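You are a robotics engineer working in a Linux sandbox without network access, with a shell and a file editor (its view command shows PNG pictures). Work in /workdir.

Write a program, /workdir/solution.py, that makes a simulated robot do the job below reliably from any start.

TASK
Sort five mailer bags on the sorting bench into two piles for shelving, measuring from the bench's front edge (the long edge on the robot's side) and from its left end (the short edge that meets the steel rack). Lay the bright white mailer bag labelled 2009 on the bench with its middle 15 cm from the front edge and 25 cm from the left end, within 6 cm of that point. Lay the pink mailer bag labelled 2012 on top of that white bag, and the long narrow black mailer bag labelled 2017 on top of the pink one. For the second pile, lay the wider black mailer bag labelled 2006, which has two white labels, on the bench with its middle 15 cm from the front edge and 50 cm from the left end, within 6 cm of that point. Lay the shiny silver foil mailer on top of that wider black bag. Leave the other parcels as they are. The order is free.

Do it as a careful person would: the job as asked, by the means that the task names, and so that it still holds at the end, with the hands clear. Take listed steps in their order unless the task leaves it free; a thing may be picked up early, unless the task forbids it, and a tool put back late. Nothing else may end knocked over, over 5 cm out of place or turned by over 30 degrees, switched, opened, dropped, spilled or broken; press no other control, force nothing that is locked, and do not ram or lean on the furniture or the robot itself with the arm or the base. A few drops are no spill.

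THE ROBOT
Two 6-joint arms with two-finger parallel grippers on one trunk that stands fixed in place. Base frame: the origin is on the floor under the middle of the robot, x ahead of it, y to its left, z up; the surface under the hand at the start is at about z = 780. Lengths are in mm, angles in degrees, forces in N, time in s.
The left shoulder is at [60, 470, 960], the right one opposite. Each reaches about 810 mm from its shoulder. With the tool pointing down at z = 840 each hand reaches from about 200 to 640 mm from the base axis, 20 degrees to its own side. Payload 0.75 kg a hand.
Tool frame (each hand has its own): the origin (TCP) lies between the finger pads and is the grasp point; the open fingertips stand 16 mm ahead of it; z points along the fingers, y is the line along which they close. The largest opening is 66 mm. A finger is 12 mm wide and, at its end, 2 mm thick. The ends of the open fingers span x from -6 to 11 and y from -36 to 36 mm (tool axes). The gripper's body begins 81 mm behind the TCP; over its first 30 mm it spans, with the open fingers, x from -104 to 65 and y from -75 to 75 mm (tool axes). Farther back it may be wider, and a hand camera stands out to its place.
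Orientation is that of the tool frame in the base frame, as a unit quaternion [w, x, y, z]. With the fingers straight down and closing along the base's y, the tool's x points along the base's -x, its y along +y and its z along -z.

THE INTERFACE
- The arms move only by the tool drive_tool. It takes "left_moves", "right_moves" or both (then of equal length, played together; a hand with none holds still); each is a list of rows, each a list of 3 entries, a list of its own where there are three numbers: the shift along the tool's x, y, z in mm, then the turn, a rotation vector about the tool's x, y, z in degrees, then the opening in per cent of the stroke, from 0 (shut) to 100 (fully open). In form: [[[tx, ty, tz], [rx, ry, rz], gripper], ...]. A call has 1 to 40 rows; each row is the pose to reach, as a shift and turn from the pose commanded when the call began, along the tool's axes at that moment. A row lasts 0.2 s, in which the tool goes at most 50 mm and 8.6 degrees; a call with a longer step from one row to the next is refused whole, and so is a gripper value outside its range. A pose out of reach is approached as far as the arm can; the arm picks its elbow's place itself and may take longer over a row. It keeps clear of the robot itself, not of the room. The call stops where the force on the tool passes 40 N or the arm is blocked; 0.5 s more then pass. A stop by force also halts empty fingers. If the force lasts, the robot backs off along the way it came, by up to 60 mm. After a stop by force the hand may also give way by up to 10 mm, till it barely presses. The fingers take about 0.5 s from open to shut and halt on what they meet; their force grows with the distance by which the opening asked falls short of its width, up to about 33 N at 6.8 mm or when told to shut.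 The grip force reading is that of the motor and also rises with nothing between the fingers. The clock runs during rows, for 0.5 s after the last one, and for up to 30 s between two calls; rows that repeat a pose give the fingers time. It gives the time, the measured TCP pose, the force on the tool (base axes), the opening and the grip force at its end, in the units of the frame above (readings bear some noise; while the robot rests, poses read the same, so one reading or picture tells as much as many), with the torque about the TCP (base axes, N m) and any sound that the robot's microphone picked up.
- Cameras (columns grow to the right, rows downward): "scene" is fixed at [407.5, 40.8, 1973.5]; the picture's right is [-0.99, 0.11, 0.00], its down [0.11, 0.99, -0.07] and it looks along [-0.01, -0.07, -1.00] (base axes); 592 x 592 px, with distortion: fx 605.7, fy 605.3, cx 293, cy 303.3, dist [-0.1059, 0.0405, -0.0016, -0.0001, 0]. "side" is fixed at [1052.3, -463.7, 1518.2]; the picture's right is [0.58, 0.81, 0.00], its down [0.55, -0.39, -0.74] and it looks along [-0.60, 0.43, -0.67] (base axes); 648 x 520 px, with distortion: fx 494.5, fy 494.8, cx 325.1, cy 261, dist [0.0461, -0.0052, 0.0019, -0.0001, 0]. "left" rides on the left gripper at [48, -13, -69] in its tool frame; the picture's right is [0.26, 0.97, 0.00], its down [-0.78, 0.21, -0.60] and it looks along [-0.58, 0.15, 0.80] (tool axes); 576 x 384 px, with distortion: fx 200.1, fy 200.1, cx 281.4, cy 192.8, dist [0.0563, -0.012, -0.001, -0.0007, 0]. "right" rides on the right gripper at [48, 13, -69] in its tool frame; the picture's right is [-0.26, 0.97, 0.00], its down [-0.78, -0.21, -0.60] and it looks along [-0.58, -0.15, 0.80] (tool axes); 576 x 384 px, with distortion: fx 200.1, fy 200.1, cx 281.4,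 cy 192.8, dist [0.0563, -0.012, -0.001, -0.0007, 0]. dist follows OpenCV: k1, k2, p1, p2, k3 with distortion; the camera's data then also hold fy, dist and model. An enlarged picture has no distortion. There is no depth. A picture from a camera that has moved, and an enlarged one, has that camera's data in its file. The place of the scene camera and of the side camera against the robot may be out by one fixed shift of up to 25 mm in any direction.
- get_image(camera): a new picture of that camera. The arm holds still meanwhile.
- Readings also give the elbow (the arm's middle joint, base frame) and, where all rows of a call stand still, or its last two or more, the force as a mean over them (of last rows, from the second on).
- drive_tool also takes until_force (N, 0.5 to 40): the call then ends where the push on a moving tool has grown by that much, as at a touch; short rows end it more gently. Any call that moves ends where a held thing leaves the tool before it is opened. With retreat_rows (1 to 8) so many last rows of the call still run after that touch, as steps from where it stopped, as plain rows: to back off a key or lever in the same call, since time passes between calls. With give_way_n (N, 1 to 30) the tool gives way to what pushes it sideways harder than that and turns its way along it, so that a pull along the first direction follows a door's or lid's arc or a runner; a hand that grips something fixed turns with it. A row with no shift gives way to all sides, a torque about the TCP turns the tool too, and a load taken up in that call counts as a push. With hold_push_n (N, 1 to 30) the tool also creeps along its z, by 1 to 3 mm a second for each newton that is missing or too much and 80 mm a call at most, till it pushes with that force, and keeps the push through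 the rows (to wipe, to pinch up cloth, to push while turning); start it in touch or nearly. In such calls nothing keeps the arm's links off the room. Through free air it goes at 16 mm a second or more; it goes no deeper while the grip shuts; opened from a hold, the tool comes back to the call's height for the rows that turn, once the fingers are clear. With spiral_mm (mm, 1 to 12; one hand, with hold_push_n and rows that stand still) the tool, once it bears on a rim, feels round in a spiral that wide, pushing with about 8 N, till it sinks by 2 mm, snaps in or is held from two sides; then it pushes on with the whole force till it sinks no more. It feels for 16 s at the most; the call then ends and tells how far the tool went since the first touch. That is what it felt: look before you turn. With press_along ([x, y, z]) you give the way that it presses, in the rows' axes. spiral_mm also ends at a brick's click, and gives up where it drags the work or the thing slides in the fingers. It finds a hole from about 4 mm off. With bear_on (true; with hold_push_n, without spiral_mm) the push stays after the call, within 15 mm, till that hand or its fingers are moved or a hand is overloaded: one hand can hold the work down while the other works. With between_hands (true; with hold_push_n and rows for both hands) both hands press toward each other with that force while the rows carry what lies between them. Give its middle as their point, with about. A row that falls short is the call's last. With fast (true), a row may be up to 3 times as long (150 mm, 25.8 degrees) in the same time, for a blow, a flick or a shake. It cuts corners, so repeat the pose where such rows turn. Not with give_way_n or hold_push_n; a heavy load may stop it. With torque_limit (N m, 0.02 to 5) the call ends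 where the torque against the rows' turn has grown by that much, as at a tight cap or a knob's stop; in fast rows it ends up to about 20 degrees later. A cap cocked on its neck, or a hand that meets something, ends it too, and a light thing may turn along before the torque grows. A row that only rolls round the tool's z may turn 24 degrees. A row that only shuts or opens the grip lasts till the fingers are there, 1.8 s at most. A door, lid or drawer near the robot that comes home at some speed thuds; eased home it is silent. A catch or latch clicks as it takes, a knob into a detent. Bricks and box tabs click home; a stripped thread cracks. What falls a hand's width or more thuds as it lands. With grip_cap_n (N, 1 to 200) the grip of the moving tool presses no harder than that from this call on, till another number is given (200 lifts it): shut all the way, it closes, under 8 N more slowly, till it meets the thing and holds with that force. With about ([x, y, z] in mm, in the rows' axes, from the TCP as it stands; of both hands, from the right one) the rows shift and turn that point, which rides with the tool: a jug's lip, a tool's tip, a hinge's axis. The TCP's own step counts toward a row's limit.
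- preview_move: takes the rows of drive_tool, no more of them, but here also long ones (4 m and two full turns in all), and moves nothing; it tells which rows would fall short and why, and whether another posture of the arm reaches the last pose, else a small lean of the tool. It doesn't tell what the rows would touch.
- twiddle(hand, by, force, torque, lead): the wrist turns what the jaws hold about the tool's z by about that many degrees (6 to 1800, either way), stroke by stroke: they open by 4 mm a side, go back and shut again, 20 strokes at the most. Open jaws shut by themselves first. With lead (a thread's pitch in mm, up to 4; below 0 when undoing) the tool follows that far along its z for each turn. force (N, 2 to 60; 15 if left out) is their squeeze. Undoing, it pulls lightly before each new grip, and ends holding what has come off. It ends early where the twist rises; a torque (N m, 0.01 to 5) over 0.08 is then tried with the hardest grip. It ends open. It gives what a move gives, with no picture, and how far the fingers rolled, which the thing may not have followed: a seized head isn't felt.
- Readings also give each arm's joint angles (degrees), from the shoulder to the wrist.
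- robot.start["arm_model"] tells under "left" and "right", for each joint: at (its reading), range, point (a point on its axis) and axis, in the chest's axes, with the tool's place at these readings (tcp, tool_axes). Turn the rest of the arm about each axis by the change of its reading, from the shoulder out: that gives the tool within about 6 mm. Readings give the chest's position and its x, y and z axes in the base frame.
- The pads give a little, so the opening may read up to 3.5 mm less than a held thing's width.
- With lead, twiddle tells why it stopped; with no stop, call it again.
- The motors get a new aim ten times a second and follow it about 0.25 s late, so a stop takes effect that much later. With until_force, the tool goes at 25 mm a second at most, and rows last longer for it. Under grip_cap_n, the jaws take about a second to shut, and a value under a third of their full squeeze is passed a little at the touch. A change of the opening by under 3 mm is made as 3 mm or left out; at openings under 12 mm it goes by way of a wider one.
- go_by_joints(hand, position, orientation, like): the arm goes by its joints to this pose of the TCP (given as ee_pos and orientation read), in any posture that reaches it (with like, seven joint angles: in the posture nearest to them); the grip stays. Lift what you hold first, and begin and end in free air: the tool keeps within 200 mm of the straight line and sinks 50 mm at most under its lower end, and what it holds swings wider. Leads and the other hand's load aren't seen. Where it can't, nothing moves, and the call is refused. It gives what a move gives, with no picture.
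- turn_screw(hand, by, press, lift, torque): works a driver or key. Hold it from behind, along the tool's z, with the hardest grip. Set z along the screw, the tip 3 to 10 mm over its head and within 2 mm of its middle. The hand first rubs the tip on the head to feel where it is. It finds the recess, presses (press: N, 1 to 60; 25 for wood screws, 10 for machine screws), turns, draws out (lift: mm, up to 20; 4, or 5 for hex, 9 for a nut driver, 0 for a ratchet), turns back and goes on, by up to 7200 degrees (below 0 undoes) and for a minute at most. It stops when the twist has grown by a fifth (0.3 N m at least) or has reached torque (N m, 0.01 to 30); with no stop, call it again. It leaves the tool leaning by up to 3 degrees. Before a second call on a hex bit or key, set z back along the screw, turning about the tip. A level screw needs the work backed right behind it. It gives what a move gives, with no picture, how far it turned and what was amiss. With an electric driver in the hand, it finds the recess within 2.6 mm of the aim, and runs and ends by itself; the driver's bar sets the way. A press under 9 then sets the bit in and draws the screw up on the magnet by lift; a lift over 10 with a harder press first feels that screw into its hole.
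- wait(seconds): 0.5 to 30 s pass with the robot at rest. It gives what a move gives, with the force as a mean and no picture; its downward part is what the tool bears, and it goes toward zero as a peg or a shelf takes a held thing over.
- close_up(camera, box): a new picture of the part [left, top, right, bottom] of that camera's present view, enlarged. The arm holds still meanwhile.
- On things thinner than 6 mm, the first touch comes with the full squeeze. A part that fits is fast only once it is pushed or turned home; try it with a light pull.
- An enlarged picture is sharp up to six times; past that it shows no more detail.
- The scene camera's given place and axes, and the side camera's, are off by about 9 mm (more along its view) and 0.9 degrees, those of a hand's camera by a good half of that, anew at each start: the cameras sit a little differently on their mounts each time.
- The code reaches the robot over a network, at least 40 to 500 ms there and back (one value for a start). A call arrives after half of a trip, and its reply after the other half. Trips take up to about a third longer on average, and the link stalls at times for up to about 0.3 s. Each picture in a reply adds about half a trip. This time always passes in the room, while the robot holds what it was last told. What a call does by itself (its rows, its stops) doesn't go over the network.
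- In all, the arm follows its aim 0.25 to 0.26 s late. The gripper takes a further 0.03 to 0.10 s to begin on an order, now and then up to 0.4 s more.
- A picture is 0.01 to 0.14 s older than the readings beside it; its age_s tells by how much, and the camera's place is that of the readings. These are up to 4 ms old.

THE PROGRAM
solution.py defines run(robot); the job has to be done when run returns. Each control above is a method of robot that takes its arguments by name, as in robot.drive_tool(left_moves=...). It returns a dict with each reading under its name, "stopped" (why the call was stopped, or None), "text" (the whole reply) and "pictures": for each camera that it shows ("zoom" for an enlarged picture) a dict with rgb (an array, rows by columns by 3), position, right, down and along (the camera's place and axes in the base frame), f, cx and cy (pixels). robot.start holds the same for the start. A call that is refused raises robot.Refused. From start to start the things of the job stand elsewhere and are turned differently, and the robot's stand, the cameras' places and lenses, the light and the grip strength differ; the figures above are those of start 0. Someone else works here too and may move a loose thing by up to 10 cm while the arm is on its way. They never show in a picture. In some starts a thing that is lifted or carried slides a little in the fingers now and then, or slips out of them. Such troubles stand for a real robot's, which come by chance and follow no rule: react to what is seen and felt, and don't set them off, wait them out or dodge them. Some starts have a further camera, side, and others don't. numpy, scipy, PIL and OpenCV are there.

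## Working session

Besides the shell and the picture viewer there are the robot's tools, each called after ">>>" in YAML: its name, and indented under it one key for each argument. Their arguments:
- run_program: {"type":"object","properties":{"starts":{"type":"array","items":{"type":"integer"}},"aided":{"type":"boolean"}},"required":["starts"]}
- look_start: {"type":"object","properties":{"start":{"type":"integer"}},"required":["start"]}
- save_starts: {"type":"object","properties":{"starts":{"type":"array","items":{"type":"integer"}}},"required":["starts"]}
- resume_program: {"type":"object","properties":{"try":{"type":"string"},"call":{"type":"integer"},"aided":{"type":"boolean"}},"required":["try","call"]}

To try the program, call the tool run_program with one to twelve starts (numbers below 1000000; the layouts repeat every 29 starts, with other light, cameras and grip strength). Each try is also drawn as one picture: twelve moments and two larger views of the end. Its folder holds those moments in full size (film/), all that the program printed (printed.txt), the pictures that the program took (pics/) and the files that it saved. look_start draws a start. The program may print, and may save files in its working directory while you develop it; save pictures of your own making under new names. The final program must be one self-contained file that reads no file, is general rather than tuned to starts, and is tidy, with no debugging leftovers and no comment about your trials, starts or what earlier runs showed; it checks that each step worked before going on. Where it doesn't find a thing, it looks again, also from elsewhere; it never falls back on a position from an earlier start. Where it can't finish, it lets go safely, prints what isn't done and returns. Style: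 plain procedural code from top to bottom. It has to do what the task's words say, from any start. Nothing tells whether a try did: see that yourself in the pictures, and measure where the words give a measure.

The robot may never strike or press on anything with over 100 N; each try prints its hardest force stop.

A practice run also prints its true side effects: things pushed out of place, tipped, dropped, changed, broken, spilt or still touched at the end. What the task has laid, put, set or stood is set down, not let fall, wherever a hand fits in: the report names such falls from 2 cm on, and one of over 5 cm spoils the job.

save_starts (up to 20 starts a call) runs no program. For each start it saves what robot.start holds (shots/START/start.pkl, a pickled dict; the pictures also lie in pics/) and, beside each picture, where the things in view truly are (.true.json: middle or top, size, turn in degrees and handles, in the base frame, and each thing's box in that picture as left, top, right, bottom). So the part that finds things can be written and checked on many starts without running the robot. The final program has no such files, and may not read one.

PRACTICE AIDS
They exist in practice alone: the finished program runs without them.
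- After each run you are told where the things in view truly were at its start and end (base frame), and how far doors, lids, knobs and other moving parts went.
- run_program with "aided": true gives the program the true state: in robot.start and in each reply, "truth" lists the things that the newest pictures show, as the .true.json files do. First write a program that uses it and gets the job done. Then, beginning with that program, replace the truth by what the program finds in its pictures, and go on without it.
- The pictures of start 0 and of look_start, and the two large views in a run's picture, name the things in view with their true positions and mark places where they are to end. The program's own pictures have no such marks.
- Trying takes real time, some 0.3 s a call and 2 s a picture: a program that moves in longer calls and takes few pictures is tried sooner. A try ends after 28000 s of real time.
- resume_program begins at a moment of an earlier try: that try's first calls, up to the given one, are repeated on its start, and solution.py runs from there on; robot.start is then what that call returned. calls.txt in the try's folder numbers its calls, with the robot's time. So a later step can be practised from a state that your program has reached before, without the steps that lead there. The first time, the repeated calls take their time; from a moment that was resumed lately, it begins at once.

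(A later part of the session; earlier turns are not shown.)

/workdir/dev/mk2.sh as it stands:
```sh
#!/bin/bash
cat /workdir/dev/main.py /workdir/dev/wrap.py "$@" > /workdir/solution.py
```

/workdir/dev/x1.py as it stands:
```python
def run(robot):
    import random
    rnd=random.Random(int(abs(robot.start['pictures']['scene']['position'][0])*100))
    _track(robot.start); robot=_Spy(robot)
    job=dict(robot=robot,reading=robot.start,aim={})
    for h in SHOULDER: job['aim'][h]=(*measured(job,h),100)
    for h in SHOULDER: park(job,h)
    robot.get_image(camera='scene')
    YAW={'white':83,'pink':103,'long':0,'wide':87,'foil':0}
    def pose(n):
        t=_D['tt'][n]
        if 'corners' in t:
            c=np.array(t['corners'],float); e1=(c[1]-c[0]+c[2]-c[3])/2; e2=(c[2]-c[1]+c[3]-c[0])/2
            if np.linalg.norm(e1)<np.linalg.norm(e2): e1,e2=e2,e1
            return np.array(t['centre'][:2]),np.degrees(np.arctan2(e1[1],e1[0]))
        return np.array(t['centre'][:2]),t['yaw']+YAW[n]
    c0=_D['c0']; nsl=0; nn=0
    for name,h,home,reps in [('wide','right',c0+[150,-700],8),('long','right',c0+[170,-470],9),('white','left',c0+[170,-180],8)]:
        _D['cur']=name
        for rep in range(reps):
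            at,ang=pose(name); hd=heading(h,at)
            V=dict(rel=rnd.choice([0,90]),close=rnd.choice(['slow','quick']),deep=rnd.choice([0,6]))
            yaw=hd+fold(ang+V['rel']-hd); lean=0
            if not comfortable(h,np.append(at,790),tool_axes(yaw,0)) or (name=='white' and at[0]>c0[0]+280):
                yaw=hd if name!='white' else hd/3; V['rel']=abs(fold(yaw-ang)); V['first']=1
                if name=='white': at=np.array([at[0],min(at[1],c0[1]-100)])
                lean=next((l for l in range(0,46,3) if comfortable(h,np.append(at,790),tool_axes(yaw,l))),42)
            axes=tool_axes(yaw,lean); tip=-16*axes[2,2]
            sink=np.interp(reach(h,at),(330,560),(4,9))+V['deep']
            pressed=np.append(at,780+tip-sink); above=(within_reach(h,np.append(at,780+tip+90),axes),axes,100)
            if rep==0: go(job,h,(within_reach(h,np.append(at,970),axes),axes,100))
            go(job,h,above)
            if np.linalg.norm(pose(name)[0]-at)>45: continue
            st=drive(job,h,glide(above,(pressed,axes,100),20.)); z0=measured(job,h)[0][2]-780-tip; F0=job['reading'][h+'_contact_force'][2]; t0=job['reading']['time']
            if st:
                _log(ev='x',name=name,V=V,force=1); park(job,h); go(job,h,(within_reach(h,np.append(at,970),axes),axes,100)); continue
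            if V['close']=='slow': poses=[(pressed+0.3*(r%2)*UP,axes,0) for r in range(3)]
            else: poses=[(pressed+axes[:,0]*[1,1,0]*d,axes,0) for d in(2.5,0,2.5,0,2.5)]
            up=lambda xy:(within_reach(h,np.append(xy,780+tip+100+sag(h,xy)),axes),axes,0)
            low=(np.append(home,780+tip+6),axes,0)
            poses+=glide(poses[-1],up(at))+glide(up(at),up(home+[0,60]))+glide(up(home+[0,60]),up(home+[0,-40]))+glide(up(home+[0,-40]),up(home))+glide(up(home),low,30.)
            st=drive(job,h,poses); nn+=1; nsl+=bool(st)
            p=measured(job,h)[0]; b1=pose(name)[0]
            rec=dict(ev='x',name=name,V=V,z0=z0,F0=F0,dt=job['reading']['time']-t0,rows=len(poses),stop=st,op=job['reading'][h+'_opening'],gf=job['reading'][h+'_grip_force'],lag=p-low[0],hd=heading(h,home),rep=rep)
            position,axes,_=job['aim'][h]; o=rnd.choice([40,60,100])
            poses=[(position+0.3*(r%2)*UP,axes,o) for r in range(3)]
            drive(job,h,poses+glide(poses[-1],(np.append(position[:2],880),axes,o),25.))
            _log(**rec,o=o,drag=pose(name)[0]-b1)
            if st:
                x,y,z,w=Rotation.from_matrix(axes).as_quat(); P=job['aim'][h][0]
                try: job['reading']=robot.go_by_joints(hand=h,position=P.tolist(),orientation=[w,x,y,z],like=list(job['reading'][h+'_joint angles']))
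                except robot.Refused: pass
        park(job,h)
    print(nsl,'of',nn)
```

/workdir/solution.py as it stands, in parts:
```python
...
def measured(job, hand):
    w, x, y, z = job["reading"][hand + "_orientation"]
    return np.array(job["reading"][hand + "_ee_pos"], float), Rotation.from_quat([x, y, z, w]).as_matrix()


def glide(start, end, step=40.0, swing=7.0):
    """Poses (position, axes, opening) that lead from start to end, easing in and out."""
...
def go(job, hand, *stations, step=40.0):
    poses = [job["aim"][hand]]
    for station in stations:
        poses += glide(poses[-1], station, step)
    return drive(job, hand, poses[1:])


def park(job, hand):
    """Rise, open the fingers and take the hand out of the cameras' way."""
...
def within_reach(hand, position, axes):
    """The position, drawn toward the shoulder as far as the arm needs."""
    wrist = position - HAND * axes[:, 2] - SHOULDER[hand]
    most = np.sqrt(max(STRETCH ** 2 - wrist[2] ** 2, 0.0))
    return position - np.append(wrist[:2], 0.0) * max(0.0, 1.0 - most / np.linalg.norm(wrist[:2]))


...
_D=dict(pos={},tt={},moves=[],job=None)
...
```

```bash
cd /workdir; for s in 2 3 8 12 16 19 24 28; do echo == $s; python3 - <<E
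import json
R=lambda v:','.join(f'{x:.0f}' for x in v)
for l in open('runs/011_start$s/log.jsonl'):
    e=json.loads(l)
    if e['ev']=='drive' and e['stop'] and 'held' not in e['stop']: print(e['n'],e['h'],e['rows'],'g',e['g'],'p',R(e['p']),'F',R(e['F']),'j',R(e['j']),e['stop'][:130])
E
done; python3 - <<'E'
import json,glob,re,numpy as np,collections
X=[e for f in glob.glob('/workdir/runs/011_*/log.jsonl') for e in map(json.loads,open(f)) if e['ev']=='x' and 'op' in e and not e['V'].get('first')]
for name in('wide','long','white'):
    for k in('rel','close','deep'):
        G=collections.defaultdict(list)
        for e in X:
            if e['name']==name: G[e['V'][k]].append(e)
        print(name,k,' | '.join(f"{v}: n{len(g)} slip {np.mean([bool(e['stop']) for e in g]):.2f} op {np.mean([e['op'] for e in g]):.1f} F{np.mean([e['F0'] for e in g]):.0f} extra {np.mean([e['dt']-.2*e['rows'] for e in g if not e['stop']] or [0]):.1f}" for v,g in sorted(G.items())))
for o in(40,60,100):
    g=[e for e in X if e['o']==o and not e['stop']]; print(o,len(g),np.round(np.mean([np.linalg.norm(e['drag']) for e in g]),1),np.round(np.max([np.linalg.norm(e['drag']) for e in g]),1))
g=[e for e in X if not e['stop']]
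for name in('wide','long','white'):
    print(name,np.round(np.mean([[np.dot(e['lag'][:2],[np.cos(np.radians(e['hd'])),np.sin(np.radians(e['hd']))]),e['lag'][2]] for e in g if e['name']==name],0),1))
E
```

```text
== 2
91 left 13 g 100.0 p 434,471,989 F -4,-0,5 j -0,5,0,97,0,79,17 stopped in row 10 (left hand): the force on the tool passed its limit at 44 N (the readings are from after the stop); the commande
92 left 7 g 100.0 p 434,466,989 F -3,-2,4 j 1,5,0,97,0,79,20 stopped in row 3 (left hand): the force on the tool passed its limit at 48 N (the readings are from after the stop); the commanded
== 3
32 right 22 g 0.0 p 368,-248,802 F -2,-3,5 j 36,22,0,114,-0,42,-31 stopped in row 1 (right hand): the force on the tool passed its limit at 40 N (the readings are from after the stop); the commande
89 left 14 g 100.0 p 483,392,984 F -0,-3,6 j 10,15,0,85,-0,80,22 stopped in row 12 (left hand): the force on the tool passed its limit at 48 N (the readings are from after the stop); the commande
90 left 6 g 100.0 p 484,387,984 F -1,-3,7 j 11,15,0,85,-0,80,25 stopped in row 3 (left hand): the force on the tool passed its limit at 54 N (the readings are from after the stop); the commanded
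== 8
88 left 13 g 100.0 p 487,386,979 F 0,-4,8 j 11,17,0,82,0,83,23 stopped in row 12 (left hand): the force on the tool passed its limit at 85 N (the readings are from after the stop); the commande
89 left 6 g 100.0 p 489,379,979 F -2,-4,4 j 12,18,0,81,1,83,27 stopped in row 3 (left hand): the force on the tool passed its limit at 59 N (the readings are from after the stop); the commanded
== 12
74 right 24 g 0.0 p 396,-78,796 F 6,6,2 j 50,44,0,73,-0,63,50 stopped in row 1 (right hand): the force on the tool passed its limit at 40 N (the readings are from after the stop); the commande
89 left 13 g 100.0 p 481,404,980 F -0,-2,8 j 9,15,0,85,-0,81,19 stopped in row 11 (left hand): the force on the tool passed its limit at 52 N (the readings are from after the stop); the commande
90 left 6 g 100.0 p 480,402,981 F 2,-2,7 j 9,15,0,85,0,82,20 stopped in row 3 (left hand): the force on the tool passed its limit at 48 N (the readings are from after the stop); the commanded
== 16
18 right 23 g 0.0 p 314,-310,802 F -4,-2,8 j 32,10,0,134,0,33,-27 stopped in row 1 (right hand): the force on the tool passed its limit at 44 N (the readings are from after the stop); the commande
23 right 25 g 0.0 p 312,-313,800 F -1,-2,2 j 32,11,0,134,0,33,-20 stopped in row 2 (right hand): the force on the tool passed its limit at 47 N (the readings are from after the stop); the commande
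27 right 6 g 100.0 p 299,-309,803 F -5,-2,9 j 34,9,0,135,0,34,84 stopped in row 6 (right hand): the force on the tool passed its limit at 41 N (the readings are from after the stop); the commande
33 right 24 g 0.0 p 300,-287,800 F -2,-3,7 j 37,11,0,133,-0,34,-1 stopped in row 3 (right hand): the force on the tool passed its limit at 48 N (the readings are from after the stop); the commande
92 left 14 g 100.0 p 432,431,986 F -4,-1,3 j 6,5,0,98,-0,78,22 stopped in row 10 (left hand): the force on the tool passed its limit at 42 N (the readings are from after the stop); the commande
93 left 7 g 100.0 p 433,425,986 F -7,-2,4 j 7,6,0,97,0,79,26 stopped in row 3 (left hand): the force on the tool passed its limit at 47 N (the readings are from after the stop); the commanded
== 19
79 left 13 g 100.0 p 486,400,983 F -3,-2,5 j 9,16,0,83,0,82,21 stopped in row 11 (left hand): the force on the tool passed its limit at 46 N (the readings are from after the stop); the commande
80 left 6 g 100.0 p 486,395,984 F -5,-2,3 j 10,16,0,83,1,82,23 stopped in row 3 (left hand): the force on the tool passed its limit at 57 N (the readings are from after the stop); the commanded
== 24
34 right 23 g 0.0 p 334,-277,800 F -1,0,6 j 35,16,0,125,1,37,-53 stopped in row 1 (right hand): the force on the tool passed its limit at 40 N (the readings are from after the stop); the commande
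44 right 22 g 0.0 p 324,-261,801 F -1,1,8 j 38,16,0,125,0,37,-36 stopped in row 1 (right hand): the force on the tool passed its limit at 46 N (the readings are from after the stop); the commande
90 left 12 g 100.0 p 432,468,992 F -2,-3,7 j 0,5,0,97,0,80,19 stopped in row 9 (left hand): the force on the tool passed its limit at 42 N (the readings are from after the stop); the commanded
91 left 7 g 100.0 p 434,462,991 F -4,-2,5 j 1,5,0,97,0,80,22 stopped in row 3 (left hand): the force on the tool passed its limit at 49 N (the readings are from after the stop); the commanded
== 28
90 left 13 g 100.0 p 485,420,984 F 2,-5,8 j 6,16,0,84,0,82,20 stopped in row 11 (left hand): the force on the tool passed its limit at 84 N (the readings are from after the stop); the commande
91 left 6 g 100.0 p 487,415,984 F 4,-4,6 j 7,16,0,83,0,82,23 stopped in row 3 (left hand): the force on the tool passed its limit at 48 N (the readings are from after the stop); the commanded
wide rel 0: n39 slip 0.64 op 4.6 F28 extra 1.3 | 90: n40 slip 0.60 op 1.1 F26 extra 1.6
wide close quick: n42 slip 0.62 op 3.1 F27 extra 0.7 | slow: n37 slip 0.62 op 2.6 F27 extra 2.2
wide deep 0: n42 slip 0.57 op 1.3 F23 extra 1.5 | 6: n37 slip 0.68 op 4.6 F32 extra 1.4
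long rel 0: n41 slip 0.29 op 3.2 F21 extra 1.4 | 90: n37 slip 0.70 op 0.8 F21 extra 1.6
long close quick: n38 slip 0.53 op 1.5 F22 extra 0.8 | slow: n40 slip 0.45 op 2.7 F21 extra 2.1
long deep 0: n37 slip 0.41 op 2.2 F19 extra 1.6 | 6: n41 slip 0.56 op 2.0 F24 extra 1.4
white rel 0: n3 slip 0.67 op 0.7 F26 extra 0.5 | 90: n10 slip 0.40 op 2.3 F26 extra 1.9
white close quick: n2 slip 0.00 op 4.2 F23 extra 0.6 | slow: n11 slip 0.55 op 1.5 F26 extra 2.1
white deep 0: n10 slip 0.40 op 2.3 F24 extra 1.6 | 6: n3 slip 0.67 op 0.5 F30 extra 2.1
40 25 11.1 22.5
60 28 9.4 23.0
100 24 13.1 30.9
wide [2.1 5. ]
long [1.2 5.4]
white [1.7 7.7]
```

View /workdir/runs/011_start28/film.png

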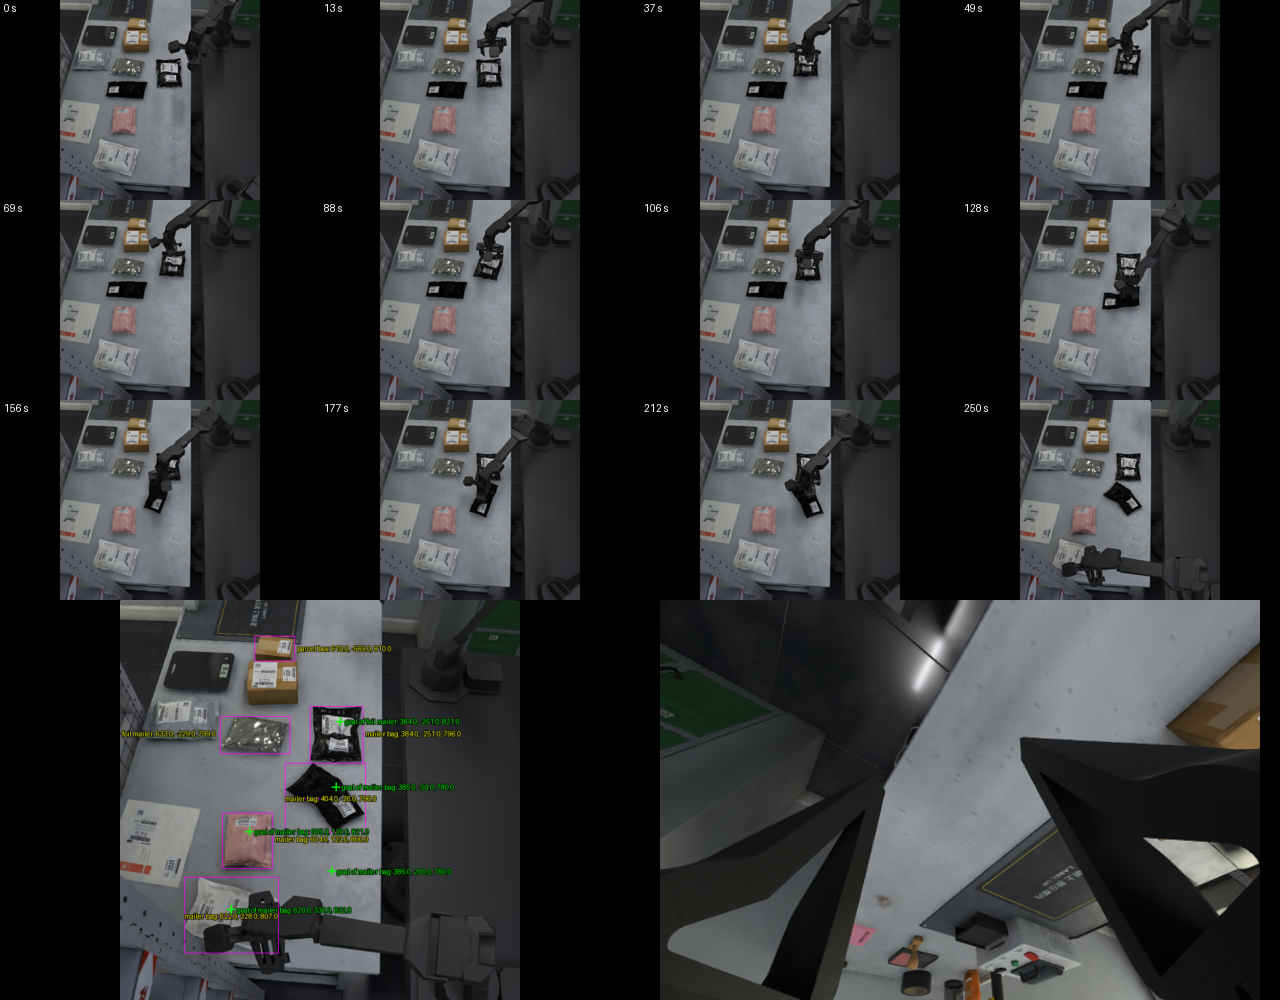

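```bash
cd /workdir; python3 - <<'E'
s=open('dev/x1.py').read()
s=s.replace("V=dict(rel=rnd.choice([0,90]),close=rnd.choice(['slow','quick']),deep=rnd.choice([0,6]))","V=dict(rel=0,close='slow',deep=[2,-8,-15,-22][(rep+ph)%4])")
s=s.replace("    c0=_D['c0'];","    ph=rnd.randrange(4); c0=_D['c0'];")
s=s.replace("if rep==0: go(job,h,(within_reach(h,np.append(at,970),axes),axes,100))","gate=(np.array([min(at[0],c0[0]+170),at[1],985.]),axes,100)\n            if rep==0: go(job,h,gate)")
s=s.replace("park(job,h); go(job,h,(within_reach(h,np.append(at,970),axes),axes,100)); continue","go(job,h,above); continue")
s=s.replace("glide(above,(pressed,axes,100),20.)","glide(job['aim'][h],(pressed,axes,100),20.)")
s=s.replace("o=rnd.choice([40,60,100])","o=rnd.choice([25,50])")
s=s.replace("drag=pose(name)[0]-b1)","drag=pose(name)[0]-b1,yaw=yaw,hang=b1-p[:2],rose=measured(job,h)[0][:2]-p[:2])")
s=s.replace("        park(job,h)\n    print","        P,A,_=job['aim'][h]; go(job,h,(np.array([min(P[0],c0[0]+170),P[1],985.]),A,100)); park(job,h)\n    print")
s=s.replace("[150,-700],8)","[150,-680],9)").replace("[170,-470],9)","[170,-440],9)").replace("[170,-180],8)","[150,-180],9)")
open('dev/x2.py','w').write(s)
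E
dev/mk2.sh dev/x2.py; grep -n "gate" solution.py
```

```text
775:            gate=(np.array([min(at[0],c0[0]+170),at[1],985.]),axes,100)
776:            if rep==0: go(job,h,gate)
```

>>> run_program:
  starts: [0,3,5,8,12,16,19,28]
  aided: true

```text
start 0: the program ran to its end; ended at 374 s after 127 calls; force stops 0; side effects: mailer bag was let fall 4 cm into its place; picture: runs/012_start0/film.png
truly, at the start (base frame, mm): mailer bag middle [625.0, 263.0, 807.0], turned 90.0 degrees; sorting bench front top [365.0, -450.0, 780.0], turned -90.0 degrees; mailer bag middle [618.0, 68.0, 800.0], turned -90.0 degrees; mailer bag middle [665.0, -131.0, 805.0], turned -179.0 degrees; mailer bag middle [379.0, -301.0, 803.0], turned 0.0 degrees; foil mailer middle [599.0, -306.0, 799.0], turned -10.0 degrees; parcel box middle [740.0, 680.0, 1179.0], turned -92.0 degrees
truly, at the end (base frame, mm): mailer bag middle [378.0, 221.0, 798.0]; sorting bench front top [365.0, -450.0, 780.0], turned -90.0 degrees; mailer bag middle [618.0, 68.0, 800.0], turned -90.0 degrees; mailer bag middle [399.0, -33.0, 796.0]; mailer bag middle [378.0, -283.0, 797.0]; foil mailer middle [599.0, -306.0, 799.0], turned -10.0 degrees; parcel box middle [610.0, -615.0, 810.0], turned -94.0 degrees; parcel box middle [600.0, -475.0, 815.0], turned -84.0 degrees
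2 of 27

start 3: the program ran to its end; ended at 393 s after 126 calls; force stops 1, the hardest at 60 N; side effects: mailer bag was let fall 4 cm into its place; mailer bag was let fall 4 cm into its place; picture: runs/012_start3/film.png
truly, at the start (base frame, mm): mailer bag middle [622.0, 278.0, 807.0], turned -90.0 degrees; sorting bench front top [365.0, -450.0, 780.0], turned -90.0 degrees; mailer bag middle [633.0, 82.0, 800.0], turned 99.0 degrees; mailer bag middle [616.0, -124.0, 805.0], turned 0.0 degrees; mailer bag middle [379.0, -301.0, 803.0], turned 0.0 degrees; foil mailer middle [602.0, -302.0, 799.0], turned 174.0 degrees; parcel box middle [600.0, -475.0, 815.0], turned -84.0 degrees; parcel box middle [740.0, 680.0, 1179.0], turned -92.0 degrees
truly, at the end (base frame, mm): mailer bag middle [390.0, 228.0, 797.0]; sorting bench front top [365.0, -450.0, 780.0], turned -90.0 degrees; mailer bag middle [633.0, 82.0, 800.0], turned 99.0 degrees; mailer bag middle [400.0, -65.0, 797.0]; mailer bag middle [375.0, -292.0, 797.0]; foil mailer middle [613.0, -295.0, 799.0], turned 171.0 degrees; parcel box middle [610.0, -615.0, 810.0], turned -94.0 degrees; parcel box middle [600.0, -475.0, 815.0], turned -84.0 degrees
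2 of 26

start 5: the program ran to its end; ended at 394 s after 126 calls; force stops 0; side effects: mailer bag was let fall 3 cm into its place; picture: runs/012_start5/film.png
truly, at the start (base frame, mm): mailer bag middle [620.0, 258.0, 807.0], turned -85.0 degrees; sorting bench front top [365.0, -450.0, 780.0], turned -90.0 degrees; mailer bag middle [613.0, 42.0, 800.0], turned 0.0 degrees; mailer bag middle [616.0, -124.0, 805.0], turned 0.0 degrees; mailer bag middle [370.0, -307.0, 803.0], turned 89.0 degrees; foil mailer middle [601.0, -290.0, 799.0], turned 0.0 degrees; parcel box middle [740.0, 680.0, 1179.0], turned -92.0 degrees
truly, at the end (base frame, mm): mailer bag middle [415.0, 198.0, 796.0]; sorting bench front top [365.0, -450.0, 780.0], turned -90.0 degrees; mailer bag middle [613.0, 42.0, 800.0], turned 0.0 degrees; mailer bag middle [397.0, -43.0, 797.0]; mailer bag middle [375.0, -284.0, 797.0]; foil mailer middle [601.0, -290.0, 799.0], turned 0.0 degrees; parcel box middle [610.0, -615.0, 810.0], turned -94.0 degrees; parcel box middle [600.0, -475.0, 815.0], turned -84.0 degrees
1 of 27

start 8: the program ran to its end; ended at 389 s after 128 calls; force stops 1, the hardest at 40 N; side effects: mailer was dropped, not set down; mailer was dropped, not set down; mailer bag was let fall 3 cm into its place; mailer bag was let fall 6 cm into its place; mailer bag was let fall 8 cm into its place; picture: runs/012_start8/film.png
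truly, at the start (base frame, mm): mailer bag middle [592.0, 309.0, 807.0], turned 99.0 degrees; sorting bench front top [365.0, -450.0, 780.0], turned -90.0 degrees; mailer bag middle [631.0, 58.0, 800.0], turned -87.0 degrees; mailer bag middle [643.0, -129.0, 805.0], turned -164.0 degrees; mailer bag middle [391.0, -300.0, 803.0], turned -178.0 degrees; foil mailer middle [601.0, -290.0, 799.0], turned 0.0 degrees; parcel box middle [600.0, -475.0, 815.0], turned -84.0 degrees; parcel box middle [740.0, 680.0, 1179.0], turned -92.0 degrees
truly, at the end (base frame, mm): mailer bag middle [369.0, 219.0, 797.0]; sorting bench front top [365.0, -450.0, 780.0], turned -90.0 degrees; mailer bag middle [631.0, 58.0, 800.0], turned -87.0 degrees; mailer bag middle [392.0, -42.0, 796.0]; mailer bag middle [375.0, -298.0, 797.0]; foil mailer middle [606.0, -292.0, 799.0], turned -1.0 degrees; parcel box middle [610.0, -615.0, 810.0], turned -94.0 degrees; parcel box middle [600.0, -475.0, 815.0], turned -84.0 degrees
4 of 26

start 12: the program ran to its end; ended at 384 s after 128 calls; force stops 0; side effects: mailer was dropped, not set down; mailer bag was let fall 3 cm into its place; mailer bag was let fall 4 cm into its place; mailer bag was let fall 8 cm into its place; picture: runs/012_start12/film.png
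truly, at the start (base frame, mm): mailer bag middle [616.0, 297.0, 807.0], turned 87.0 degrees; sorting bench front top [365.0, -450.0, 780.0], turned -90.0 degrees; mailer bag middle [618.0, 68.0, 800.0], turned -90.0 degrees; mailer bag middle [561.0, -108.0, 805.0], turned -176.0 degrees; mailer bag middle [379.0, -301.0, 803.0], turned 0.0 degrees; foil mailer middle [601.0, -290.0, 799.0], turned 0.0 degrees; parcel box middle [740.0, 680.0, 1179.0], turned -92.0 degrees
truly, at the end (base frame, mm): mailer bag middle [370.0, 233.0, 798.0]; sorting bench front top [365.0, -450.0, 780.0], turned -90.0 degrees; mailer bag middle [618.0, 68.0, 800.0], turned -90.0 degrees; mailer bag middle [391.0, -39.0, 797.0]; mailer bag middle [390.0, -262.0, 797.0]; foil mailer middle [601.0, -290.0, 799.0], turned 0.0 degrees; parcel box middle [610.0, -615.0, 810.0], turned -94.0 degrees; parcel box middle [600.0, -475.0, 815.0], turned -84.0 degrees
3 of 27

start 16: the program ran to its end; ended at 379 s after 123 calls; force stops 2, the hardest at 53 N; side effects: mailer bag was let fall 4 cm into its place; picture: runs/012_start16/film.png
truly, at the start (base frame, mm): mailer bag middle [572.0, 278.0, 807.0], turned -90.0 degrees; sorting bench front top [315.0, -450.0, 780.0], turned -90.0 degrees; mailer bag middle [568.0, 68.0, 800.0], turned -90.0 degrees; mailer bag middle [583.0, -126.0, 805.0], turned -172.0 degrees; mailer bag middle [329.0, -301.0, 803.0], turned 0.0 degrees; foil mailer middle [562.0, -282.0, 799.0], turned 1.0 degrees; parcel box middle [690.0, 680.0, 1179.0], turned -92.0 degrees
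truly, at the end (base frame, mm): mailer bag middle [339.0, 225.0, 797.0]; sorting bench front top [315.0, -450.0, 780.0], turned -90.0 degrees; mailer bag middle [557.0, 85.0, 800.0], turned -111.0 degrees; mailer bag middle [327.0, -34.0, 797.0]; mailer bag middle [325.0, -289.0, 798.0]; foil mailer middle [562.0, -282.0, 799.0], turned 1.0 degrees; parcel box middle [560.0, -615.0, 810.0], turned -94.0 degrees; parcel box middle [550.0, -475.0, 815.0], turned -84.0 degrees
0 of 25

start 19: the program ran to its end; ended at 419 s after 128 calls; force stops 0; side effects: mailer was dropped, not set down; mailer bag was let fall 5 cm into its place; picture: runs/012_start19/film.png
truly, at the start (base frame, mm): mailer bag middle [618.0, 323.0, 807.0], turned -86.0 degrees; sorting bench front top [365.0, -450.0, 780.0], turned -90.0 degrees; mailer bag middle [630.0, 105.0, 800.0], turned -13.0 degrees; mailer bag middle [650.0, -108.0, 805.0], turned 176.0 degrees; mailer bag middle [379.0, -301.0, 803.0], turned 0.0 degrees; foil mailer middle [601.0, -290.0, 799.0], turned 0.0 degrees; parcel box middle [740.0, 680.0, 1179.0], turned -92.0 degrees
truly, at the end (base frame, mm): mailer bag middle [377.0, 225.0, 798.0]; sorting bench front top [365.0, -450.0, 780.0], turned -90.0 degrees; mailer bag middle [630.0, 105.0, 800.0], turned -12.0 degrees; mailer bag middle [403.0, -46.0, 796.0]; mailer bag middle [377.0, -289.0, 797.0]; foil mailer middle [601.0, -290.0, 799.0], turned 0.0 degrees; parcel box middle [610.0, -615.0, 810.0], turned -94.0 degrees; parcel box middle [600.0, -475.0, 815.0], turned -84.0 degrees
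3 of 27

start 28: the program ran to its end; ended at 392 s after 126 calls; force stops 1, the hardest at 56 N; side effects: mailer was dropped, not set down; mailer bag was let fall 5 cm into its place; picture: runs/012_start28/film.png
truly, at the start (base frame, mm): mailer bag middle [622.0, 328.0, 807.0], turned -90.0 degrees; sorting bench front top [365.0, -400.0, 780.0], turned -90.0 degrees; mailer bag middle [604.0, 123.0, 800.0], turned 171.0 degrees; mailer bag middle [616.0, -74.0, 805.0], turned 0.0 degrees; mailer bag middle [376.0, -208.0, 803.0], turned 12.0 degrees; foil mailer middle [633.0, -229.0, 799.0], turned -1.0 degrees
truly, at the end (base frame, mm): mailer bag middle [379.0, 276.0, 797.0]; sorting bench front top [365.0, -400.0, 780.0], turned -90.0 degrees; mailer bag middle [604.0, 123.0, 800.0], turned 171.0 degrees; mailer bag middle [412.0, 3.0, 796.0]; mailer bag middle [384.0, -234.0, 797.0]; foil mailer middle [633.0, -229.0, 799.0], turned -1.0 degrees; parcel box middle [610.0, -565.0, 810.0], turned -94.0 degrees
2 of 26
```

```bash
cd /workdir; python3 - <<'E'
import json,glob,re,numpy as np,collections
R=lambda v:','.join(f'{x:.0f}' for x in v)
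for f in sorted(glob.glob('runs/012_*/log.jsonl')):
    prev=None
    for e in map(json.loads,open(f)):
        if e['ev']=='drive':
            if e['stop'] and 'held' not in e['stop']: print(f[9:16],e['n'],e['h'],e['rows'],'g',e['g'],'from',R(prev['p']),R(prev['j'][4:]),'p',R(e['p']),'F',R(e['F']),'j',R(e['j']),e['stop'][:80])
            prev=e
A=[e for f in glob.glob('/workdir/runs/012_*/log.jsonl') for e in map(json.loads,open(f)) if e['ev']=='x' and 'op' in e]
X=[e for e in A if not e['V'].get('first')]
for name in('wide','long','white'):
    G=collections.defaultdict(list)
    for e in X:
        if e['name']==name: G[e['V']['deep']].append(e)
    for v,g in sorted(G.items()): print(name,v,f"n{len(g)} slip {sum([bool(e['stop']) for e in g])} z0 {np.mean([e['z0'] for e in g]):.0f} F{np.mean([e['F0'] for e in g]):.0f} ops",' '.join(f"{e['op']:.1f}" for e in g))
print('first',[(e['name'],e['V']['deep'],e['op']) for e in A if e['V'].get('first')])
u=lambda a:np.array([np.cos(np.radians(a)),np.sin(np.radians(a))])
for o in(25,50):
  for name in('wide','long','white'):
    g=[e for e in X if e['o']==o and not e['stop'] and e['name']==name]
    D=np.array([[np.dot(e['drag'],u(e['hd'])),np.dot(e['drag'],u(e['hd']+90)),np.dot(e['rose'],u(e['hd'])),np.dot(e['hang'],u(e['hd']))] for e in g]); print(o,name,len(g),'drag rad,tan; rose; hang',D.mean(0).round(1),D.std(0).round(1))
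E
```

```text
start16 96 left 6 g 100.0 from 342,210,813 -0,41,36 p 348,199,802 F -2,3,7 j 43,21,0,115,-0,37,36 stopped in row 4 (left hand): the force on the tool passed its limit at 43 N (th
start16 103 left 5 g 100.0 from 340,214,812 -0,41,37 p 348,206,802 F -2,3,6 j 43,21,0,116,-0,37,36 stopped in row 4 (left hand): the force on the tool passed its limit at 53 N (th
start28 113 left 6 g 100.0 from 393,268,813 -0,42,47 p 401,264,803 F 0,-0,7 j 31,22,0,114,-0,38,48 stopped in row 5 (left hand): the force on the tool passed its limit at 56 N (th
start3/ 98 left 5 g 100.0 from 394,226,811 -0,44,37 p 404,223,804 F 3,-4,6 j 36,25,0,108,-1,41,38 stopped in row 4 (left hand): the force on the tool passed its limit at 60 N (th
start8/ 55 right 6 g 100.0 from 413,-36,804 -1,67,30 p 422,-27,800 F 9,10,2 j 51,51,0,59,-1,65,31 stopped in row 5 (right hand): the force on the tool passed its limit at 40 N (t
wide -22 n18 slip 3 z0 18 F8 ops 0.6 1.1 2.3 1.4 2.4 0.7 0.0 0.0 0.8 3.0 2.8 1.6 0.0 1.6 1.3 2.3 0.4 0.4
wide -15 n19 slip 1 z0 13 F10 ops 1.9 1.9 1.0 1.4 3.2 0.0 1.6 1.6 6.8 1.4 6.2 3.0 1.3 1.6 1.3 3.4 0.8 0.8 3.6
wide -8 n18 slip 2 z0 7 F13 ops 1.1 3.4 0.0 7.3 4.2 2.5 6.9 5.1 1.6 6.7 6.4 0.0 3.5 6.7 2.5 1.4 4.4 3.2
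wide 2 n17 slip 2 z0 4 F25 ops 1.1 0.9 2.4 0.0 3.2 9.0 7.0 7.8 9.0 2.5 0.0 8.3 1.6 1.6 3.2 1.2 1.6
long -22 n14 slip 1 z0 14 F6 ops 1.7 1.9 1.0 5.9 1.6 5.3 0.8 1.9 0.0 7.6 1.0 0.0 1.6 6.4
long -15 n15 slip 0 z0 7 F7 ops 6.8 8.2 1.0 4.9 1.6 4.6 6.8 6.2 6.4 6.9 1.6 8.3 8.3 8.0 4.0
long -8 n15 slip 0 z0 4 F12 ops 1.5 5.5 5.9 5.2 1.8 6.4 7.3 5.4 1.8 3.9 1.3 9.3 7.0 8.0 6.4
long 2 n13 slip 1 z0 3 F19 ops 3.0 6.6 5.9 0.9 6.4 0.0 7.0 0.0 6.7 1.6 10.6 6.8 6.4
white -22 n15 slip 2 z0 18 F7 ops 2.1 5.9 1.4 2.8 3.9 1.9 0.0 1.8 5.8 6.4 1.9 1.4 0.0 0.8 3.6
white -15 n14 slip 1 z0 12 F9 ops 6.5 0.0 0.7 8.0 6.2 2.3 3.8 2.4 7.6 0.0 2.2 6.4 3.2 2.0
white -8 n16 slip 0 z0 8 F13 ops 4.8 6.8 7.3 6.6 7.4 4.1 2.2 5.4 6.2 2.5 7.7 7.0 4.0 1.8 1.6 1.6
white 2 n15 slip 1 z0 5 F24 ops 2.3 3.8 7.3 6.3 8.3 1.6 0.0 6.5 1.6 1.8 6.7 6.7 4.5 7.2 6.0
first [('long', -22, 0.0), ('long', 2, 3.0), ('white', -22, 0.0), ('long', -8, 2.1), ('white', -8, 4.5), ('long', -22, 1.2), ('white', -22, 1.8), ('long', -15, 1.9), ('white', -15, 6.5), ('long', -15, 1.6), ('white', -15, 3.0), ('long', -8, 0.0), ('white', -8, 8.3), ('long', 2, 0.0), ('long', -8, 2.9), ('long', -22, 7.0), ('long', 2, 3.8), ('long', -22, 1.6), ('long', 2, 6.8), ('white', 2, 4.7), ('long', -15, 1.6), ('white', -15, 6.0)]
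25 wide 33 drag rad,tan; rose; hang [-8.  -0.1 -9.6 -1.6] [4.2 2.8 2.3 3.4]
25 long 29 drag rad,tan; rose; hang [-7.9  0.2 -8.1 -1.3] [3.5 3.5 2.1 4. ]
25 white 26 drag rad,tan; rose; hang [-7.4 -0.4 -9.4 -3.5] [3.6 1.8 2.7 5.8]
50 wide 31 drag rad,tan; rose; hang [-8.1  0.1 -9.5 -1.9] [4.7 3.3 1.8 2.6]
50 long 26 drag rad,tan; rose; hang [-6.  -0.1 -7.5 -0.2] [4.1 2.8 2.9 3.8]
50 white 30 drag rad,tan; rose; hang [-6.3 -0.8 -9.  -2.9] [6.5 7.3 4.4 7. ]
```

```bash
cd /workdir; python3 dev/lg.py runs/012_start16 88 106 d; python3 - <<'E'
import json,glob
for f in sorted(glob.glob('runs/012_*/log.jsonl')):
    E=[json.loads(l) for l in open(f)]; o=f[9:16]
    for n in('wide','long','white'):
        i=[k for k,e in enumerate(E) if e['ev']=='x' and e['name']==n and 'op' in e][-1]; e=E[i]
        o+=f" | {n} deep{e['V']['deep']} o{e['o']} op{e['op']} {'SLIP' if e['stop'] else ''} z{E[i-2]['bag']['centre'][2]-780:.0f}>{E[i-1]['bag']['centre'][2]-780:.0f} {'rs' if E[i-1]['stop'] else ''}"
    print(o)
E
```

```text
     88 t273.1 l rows6 g100 p575,277,814 F6,-2,16 op65.6 j0,70,14 bag 573,279,798 
     89 t280.8 l rows27 g0 p337,217,808 F-1,-2,17 op6.0 j0,44,35 bag 337,220,800 
     90 t284.2 l rows8 g50 p331,225,864 F-0,-0,-9 op33.2 j0,57,35 bag 330,221,798 
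     91 t285.5 l rows2 g100 p329,224,870 F8,-6,-7 op66.0 j0,58,38 bag 330,221,797 
     92 t287.3 l rows5 g100 p332,221,815 F1,-2,10 op66.0 j0,46,38 bag 330,221,798 
     93 t294.1 l rows22 g0 p340,215,813 F2,-4,24 op0.8 j0,44,38 bag 338,216,801 
     94 t296.9 l rows8 g50 p344,215,818 F3,-2,2 op33.2 j-0,44,39 bag 338,205,799 
     95 t298.1 l rows2 g100 p342,210,813 F-4,10,10 op65.6 j-0,41,36 bag 332,187,799 
     96 t299.8 l rows6 g100 p348,199,802 F-2,3,7 op65.6 j-0,37,36 bag 333,180,802 stopped in row 4 (left hand): the force on the tool passed its limit a
     97 t301.5 l rows4 g100 p335,209,873 F1,1,-9 op66.0 j-0,59,35 bag 330,183,798 
     98 t303.1 l rows3 g100 p328,185,884 F-8,9,-1 op66.0 j-0,60,45 bag 329,184,797 
     99 t305.1 l rows6 g100 p333,179,807 F1,-0,15 op66.0 j-0,47,45 bag 330,184,797 
     100 t312.1 l rows23 g0 p342,215,815 F2,-3,21 op1.6 j-0,44,40 bag 333,217,798 
     101 t314.2 l rows8 g25 p345,216,818 F1,0,4 op16.8 j-0,44,40 bag 335,214,799 
     102 t315.5 l rows2 g100 p340,214,812 F7,-0,7 op65.6 j-0,41,37 bag 335,203,799 
     103 t317.1 l rows5 g100 p348,206,802 F-2,3,6 op65.6 j-0,37,36 bag 339,199,798 stopped in row 4 (left hand): the force on the tool passed its limit a
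     104 t318.7 l rows4 g100 p332,217,873 F1,1,-9 op65.6 j0,59,37 bag 338,199,797 
     105 t320.2 l rows3 g100 p336,202,885 F-8,10,-1 op65.6 j0,60,25 bag 338,200,797 
     106 t322.0 l rows5 g100 p338,198,817 F1,-1,7 op65.6 j0,48,25 bag 338,200,797 
start0/ | wide deep-15 o50 op6.8  z22>17  | long deep-15 o50 op6.2  z16>16  | white deep-15 o25 op2.4  z20>18 
start12 | wide deep-22 o25 op0.0 SLIP z17>17  | long deep-22 o25 op5.3  z17>56  | white deep-22 o25 op3.9  z19>53 
start16 | wide deep-15 o25 op3.6  z28>19  | long deep-15 o25 op4.0  z22>65  | white deep-15 o25 op2.0  z21>17 
start19 | wide deep-22 o25 op2.3  z18>17  | long deep-22 o25 op1.9  z18>16  | white deep-22 o25 op5.9  z19>18 
start28 | wide deep2 o50 op3.2  z19>17  | long deep2 o50 op6.8  z19>17  | white deep2 o50 op7.2  z19>17 
start3/ | wide deep-8 o50 op4.2  z25>17  | long deep-8 o25 op5.2  z17>61  | white deep-8 o25 op6.6  z17>62 
start5/ | wide deep-15 o50 op3.0  z21>18  | long deep-15 o50 op6.9  z17>17  | white deep-15 o50 op0.0  z17>48 
start8/ | wide deep-8 o25 op6.7  z19>17  | long deep-8 o50 op9.3  z16>16  | white deep-8 o25 op7.0  z17>59 
```

```bash
cd /workdir; ls runs/012_start16 | head; sed -n 90,98p runs/012_start16/calls.txt | cut -c1-400; python3 - <<'E'
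import json,glob
n=0
for f in sorted(glob.glob('runs/01[012]_*/log.jsonl')):
    E=[json.loads(l) for l in open(f)]; prev=None
    for e in E:
        if e['ev']=='drive':
            if prev and prev['g']==0 and 0<e['g']<100 and e['p'][2]-prev['p'][2]<25 and not prev['stop']: print(f[5:16],e['n'],'g',e['g'],'prev op',prev['op'],'F',prev['F'][2],'dz',round(e['p'][2]-prev['p'][2]),'dt',round(e['t']-prev['t'],1),e['stop'])
            n+= bool(prev and prev['g']==0 and 0<e['g']<100)
            prev=e
print(n)
E
```

```text
calls.txt
film
film.png
log.jsonl
pics
printed.txt
solution.py
90 284.2 s drive_tool
91 285.5 s drive_tool
92 287.3 s drive_tool
93 294.1 s drive_tool
94 296.9 s drive_tool
95 298.1 s drive_tool
96 299.8 s drive_tool
97 301.5 s drive_tool
98 303.1 s drive_tool
012_start16 94 g 50.0 prev op 0.8 F 24.5 dz 5 dt 2.8 None
012_start16 101 g 25.0 prev op 1.6 F 21.0 dz 4 dt 2.1 None
012_start28 111 g 50.0 prev op 1.8 F 25.5 dz 8 dt 2.8 None
012_start3/ 96 g 50.0 prev op 0.7 F 21.3 dz 5 dt 2.2 None
012_start8/ 53 g 50.0 prev op 0.0 F 15.6 dz 6 dt 2.1 None
436
```

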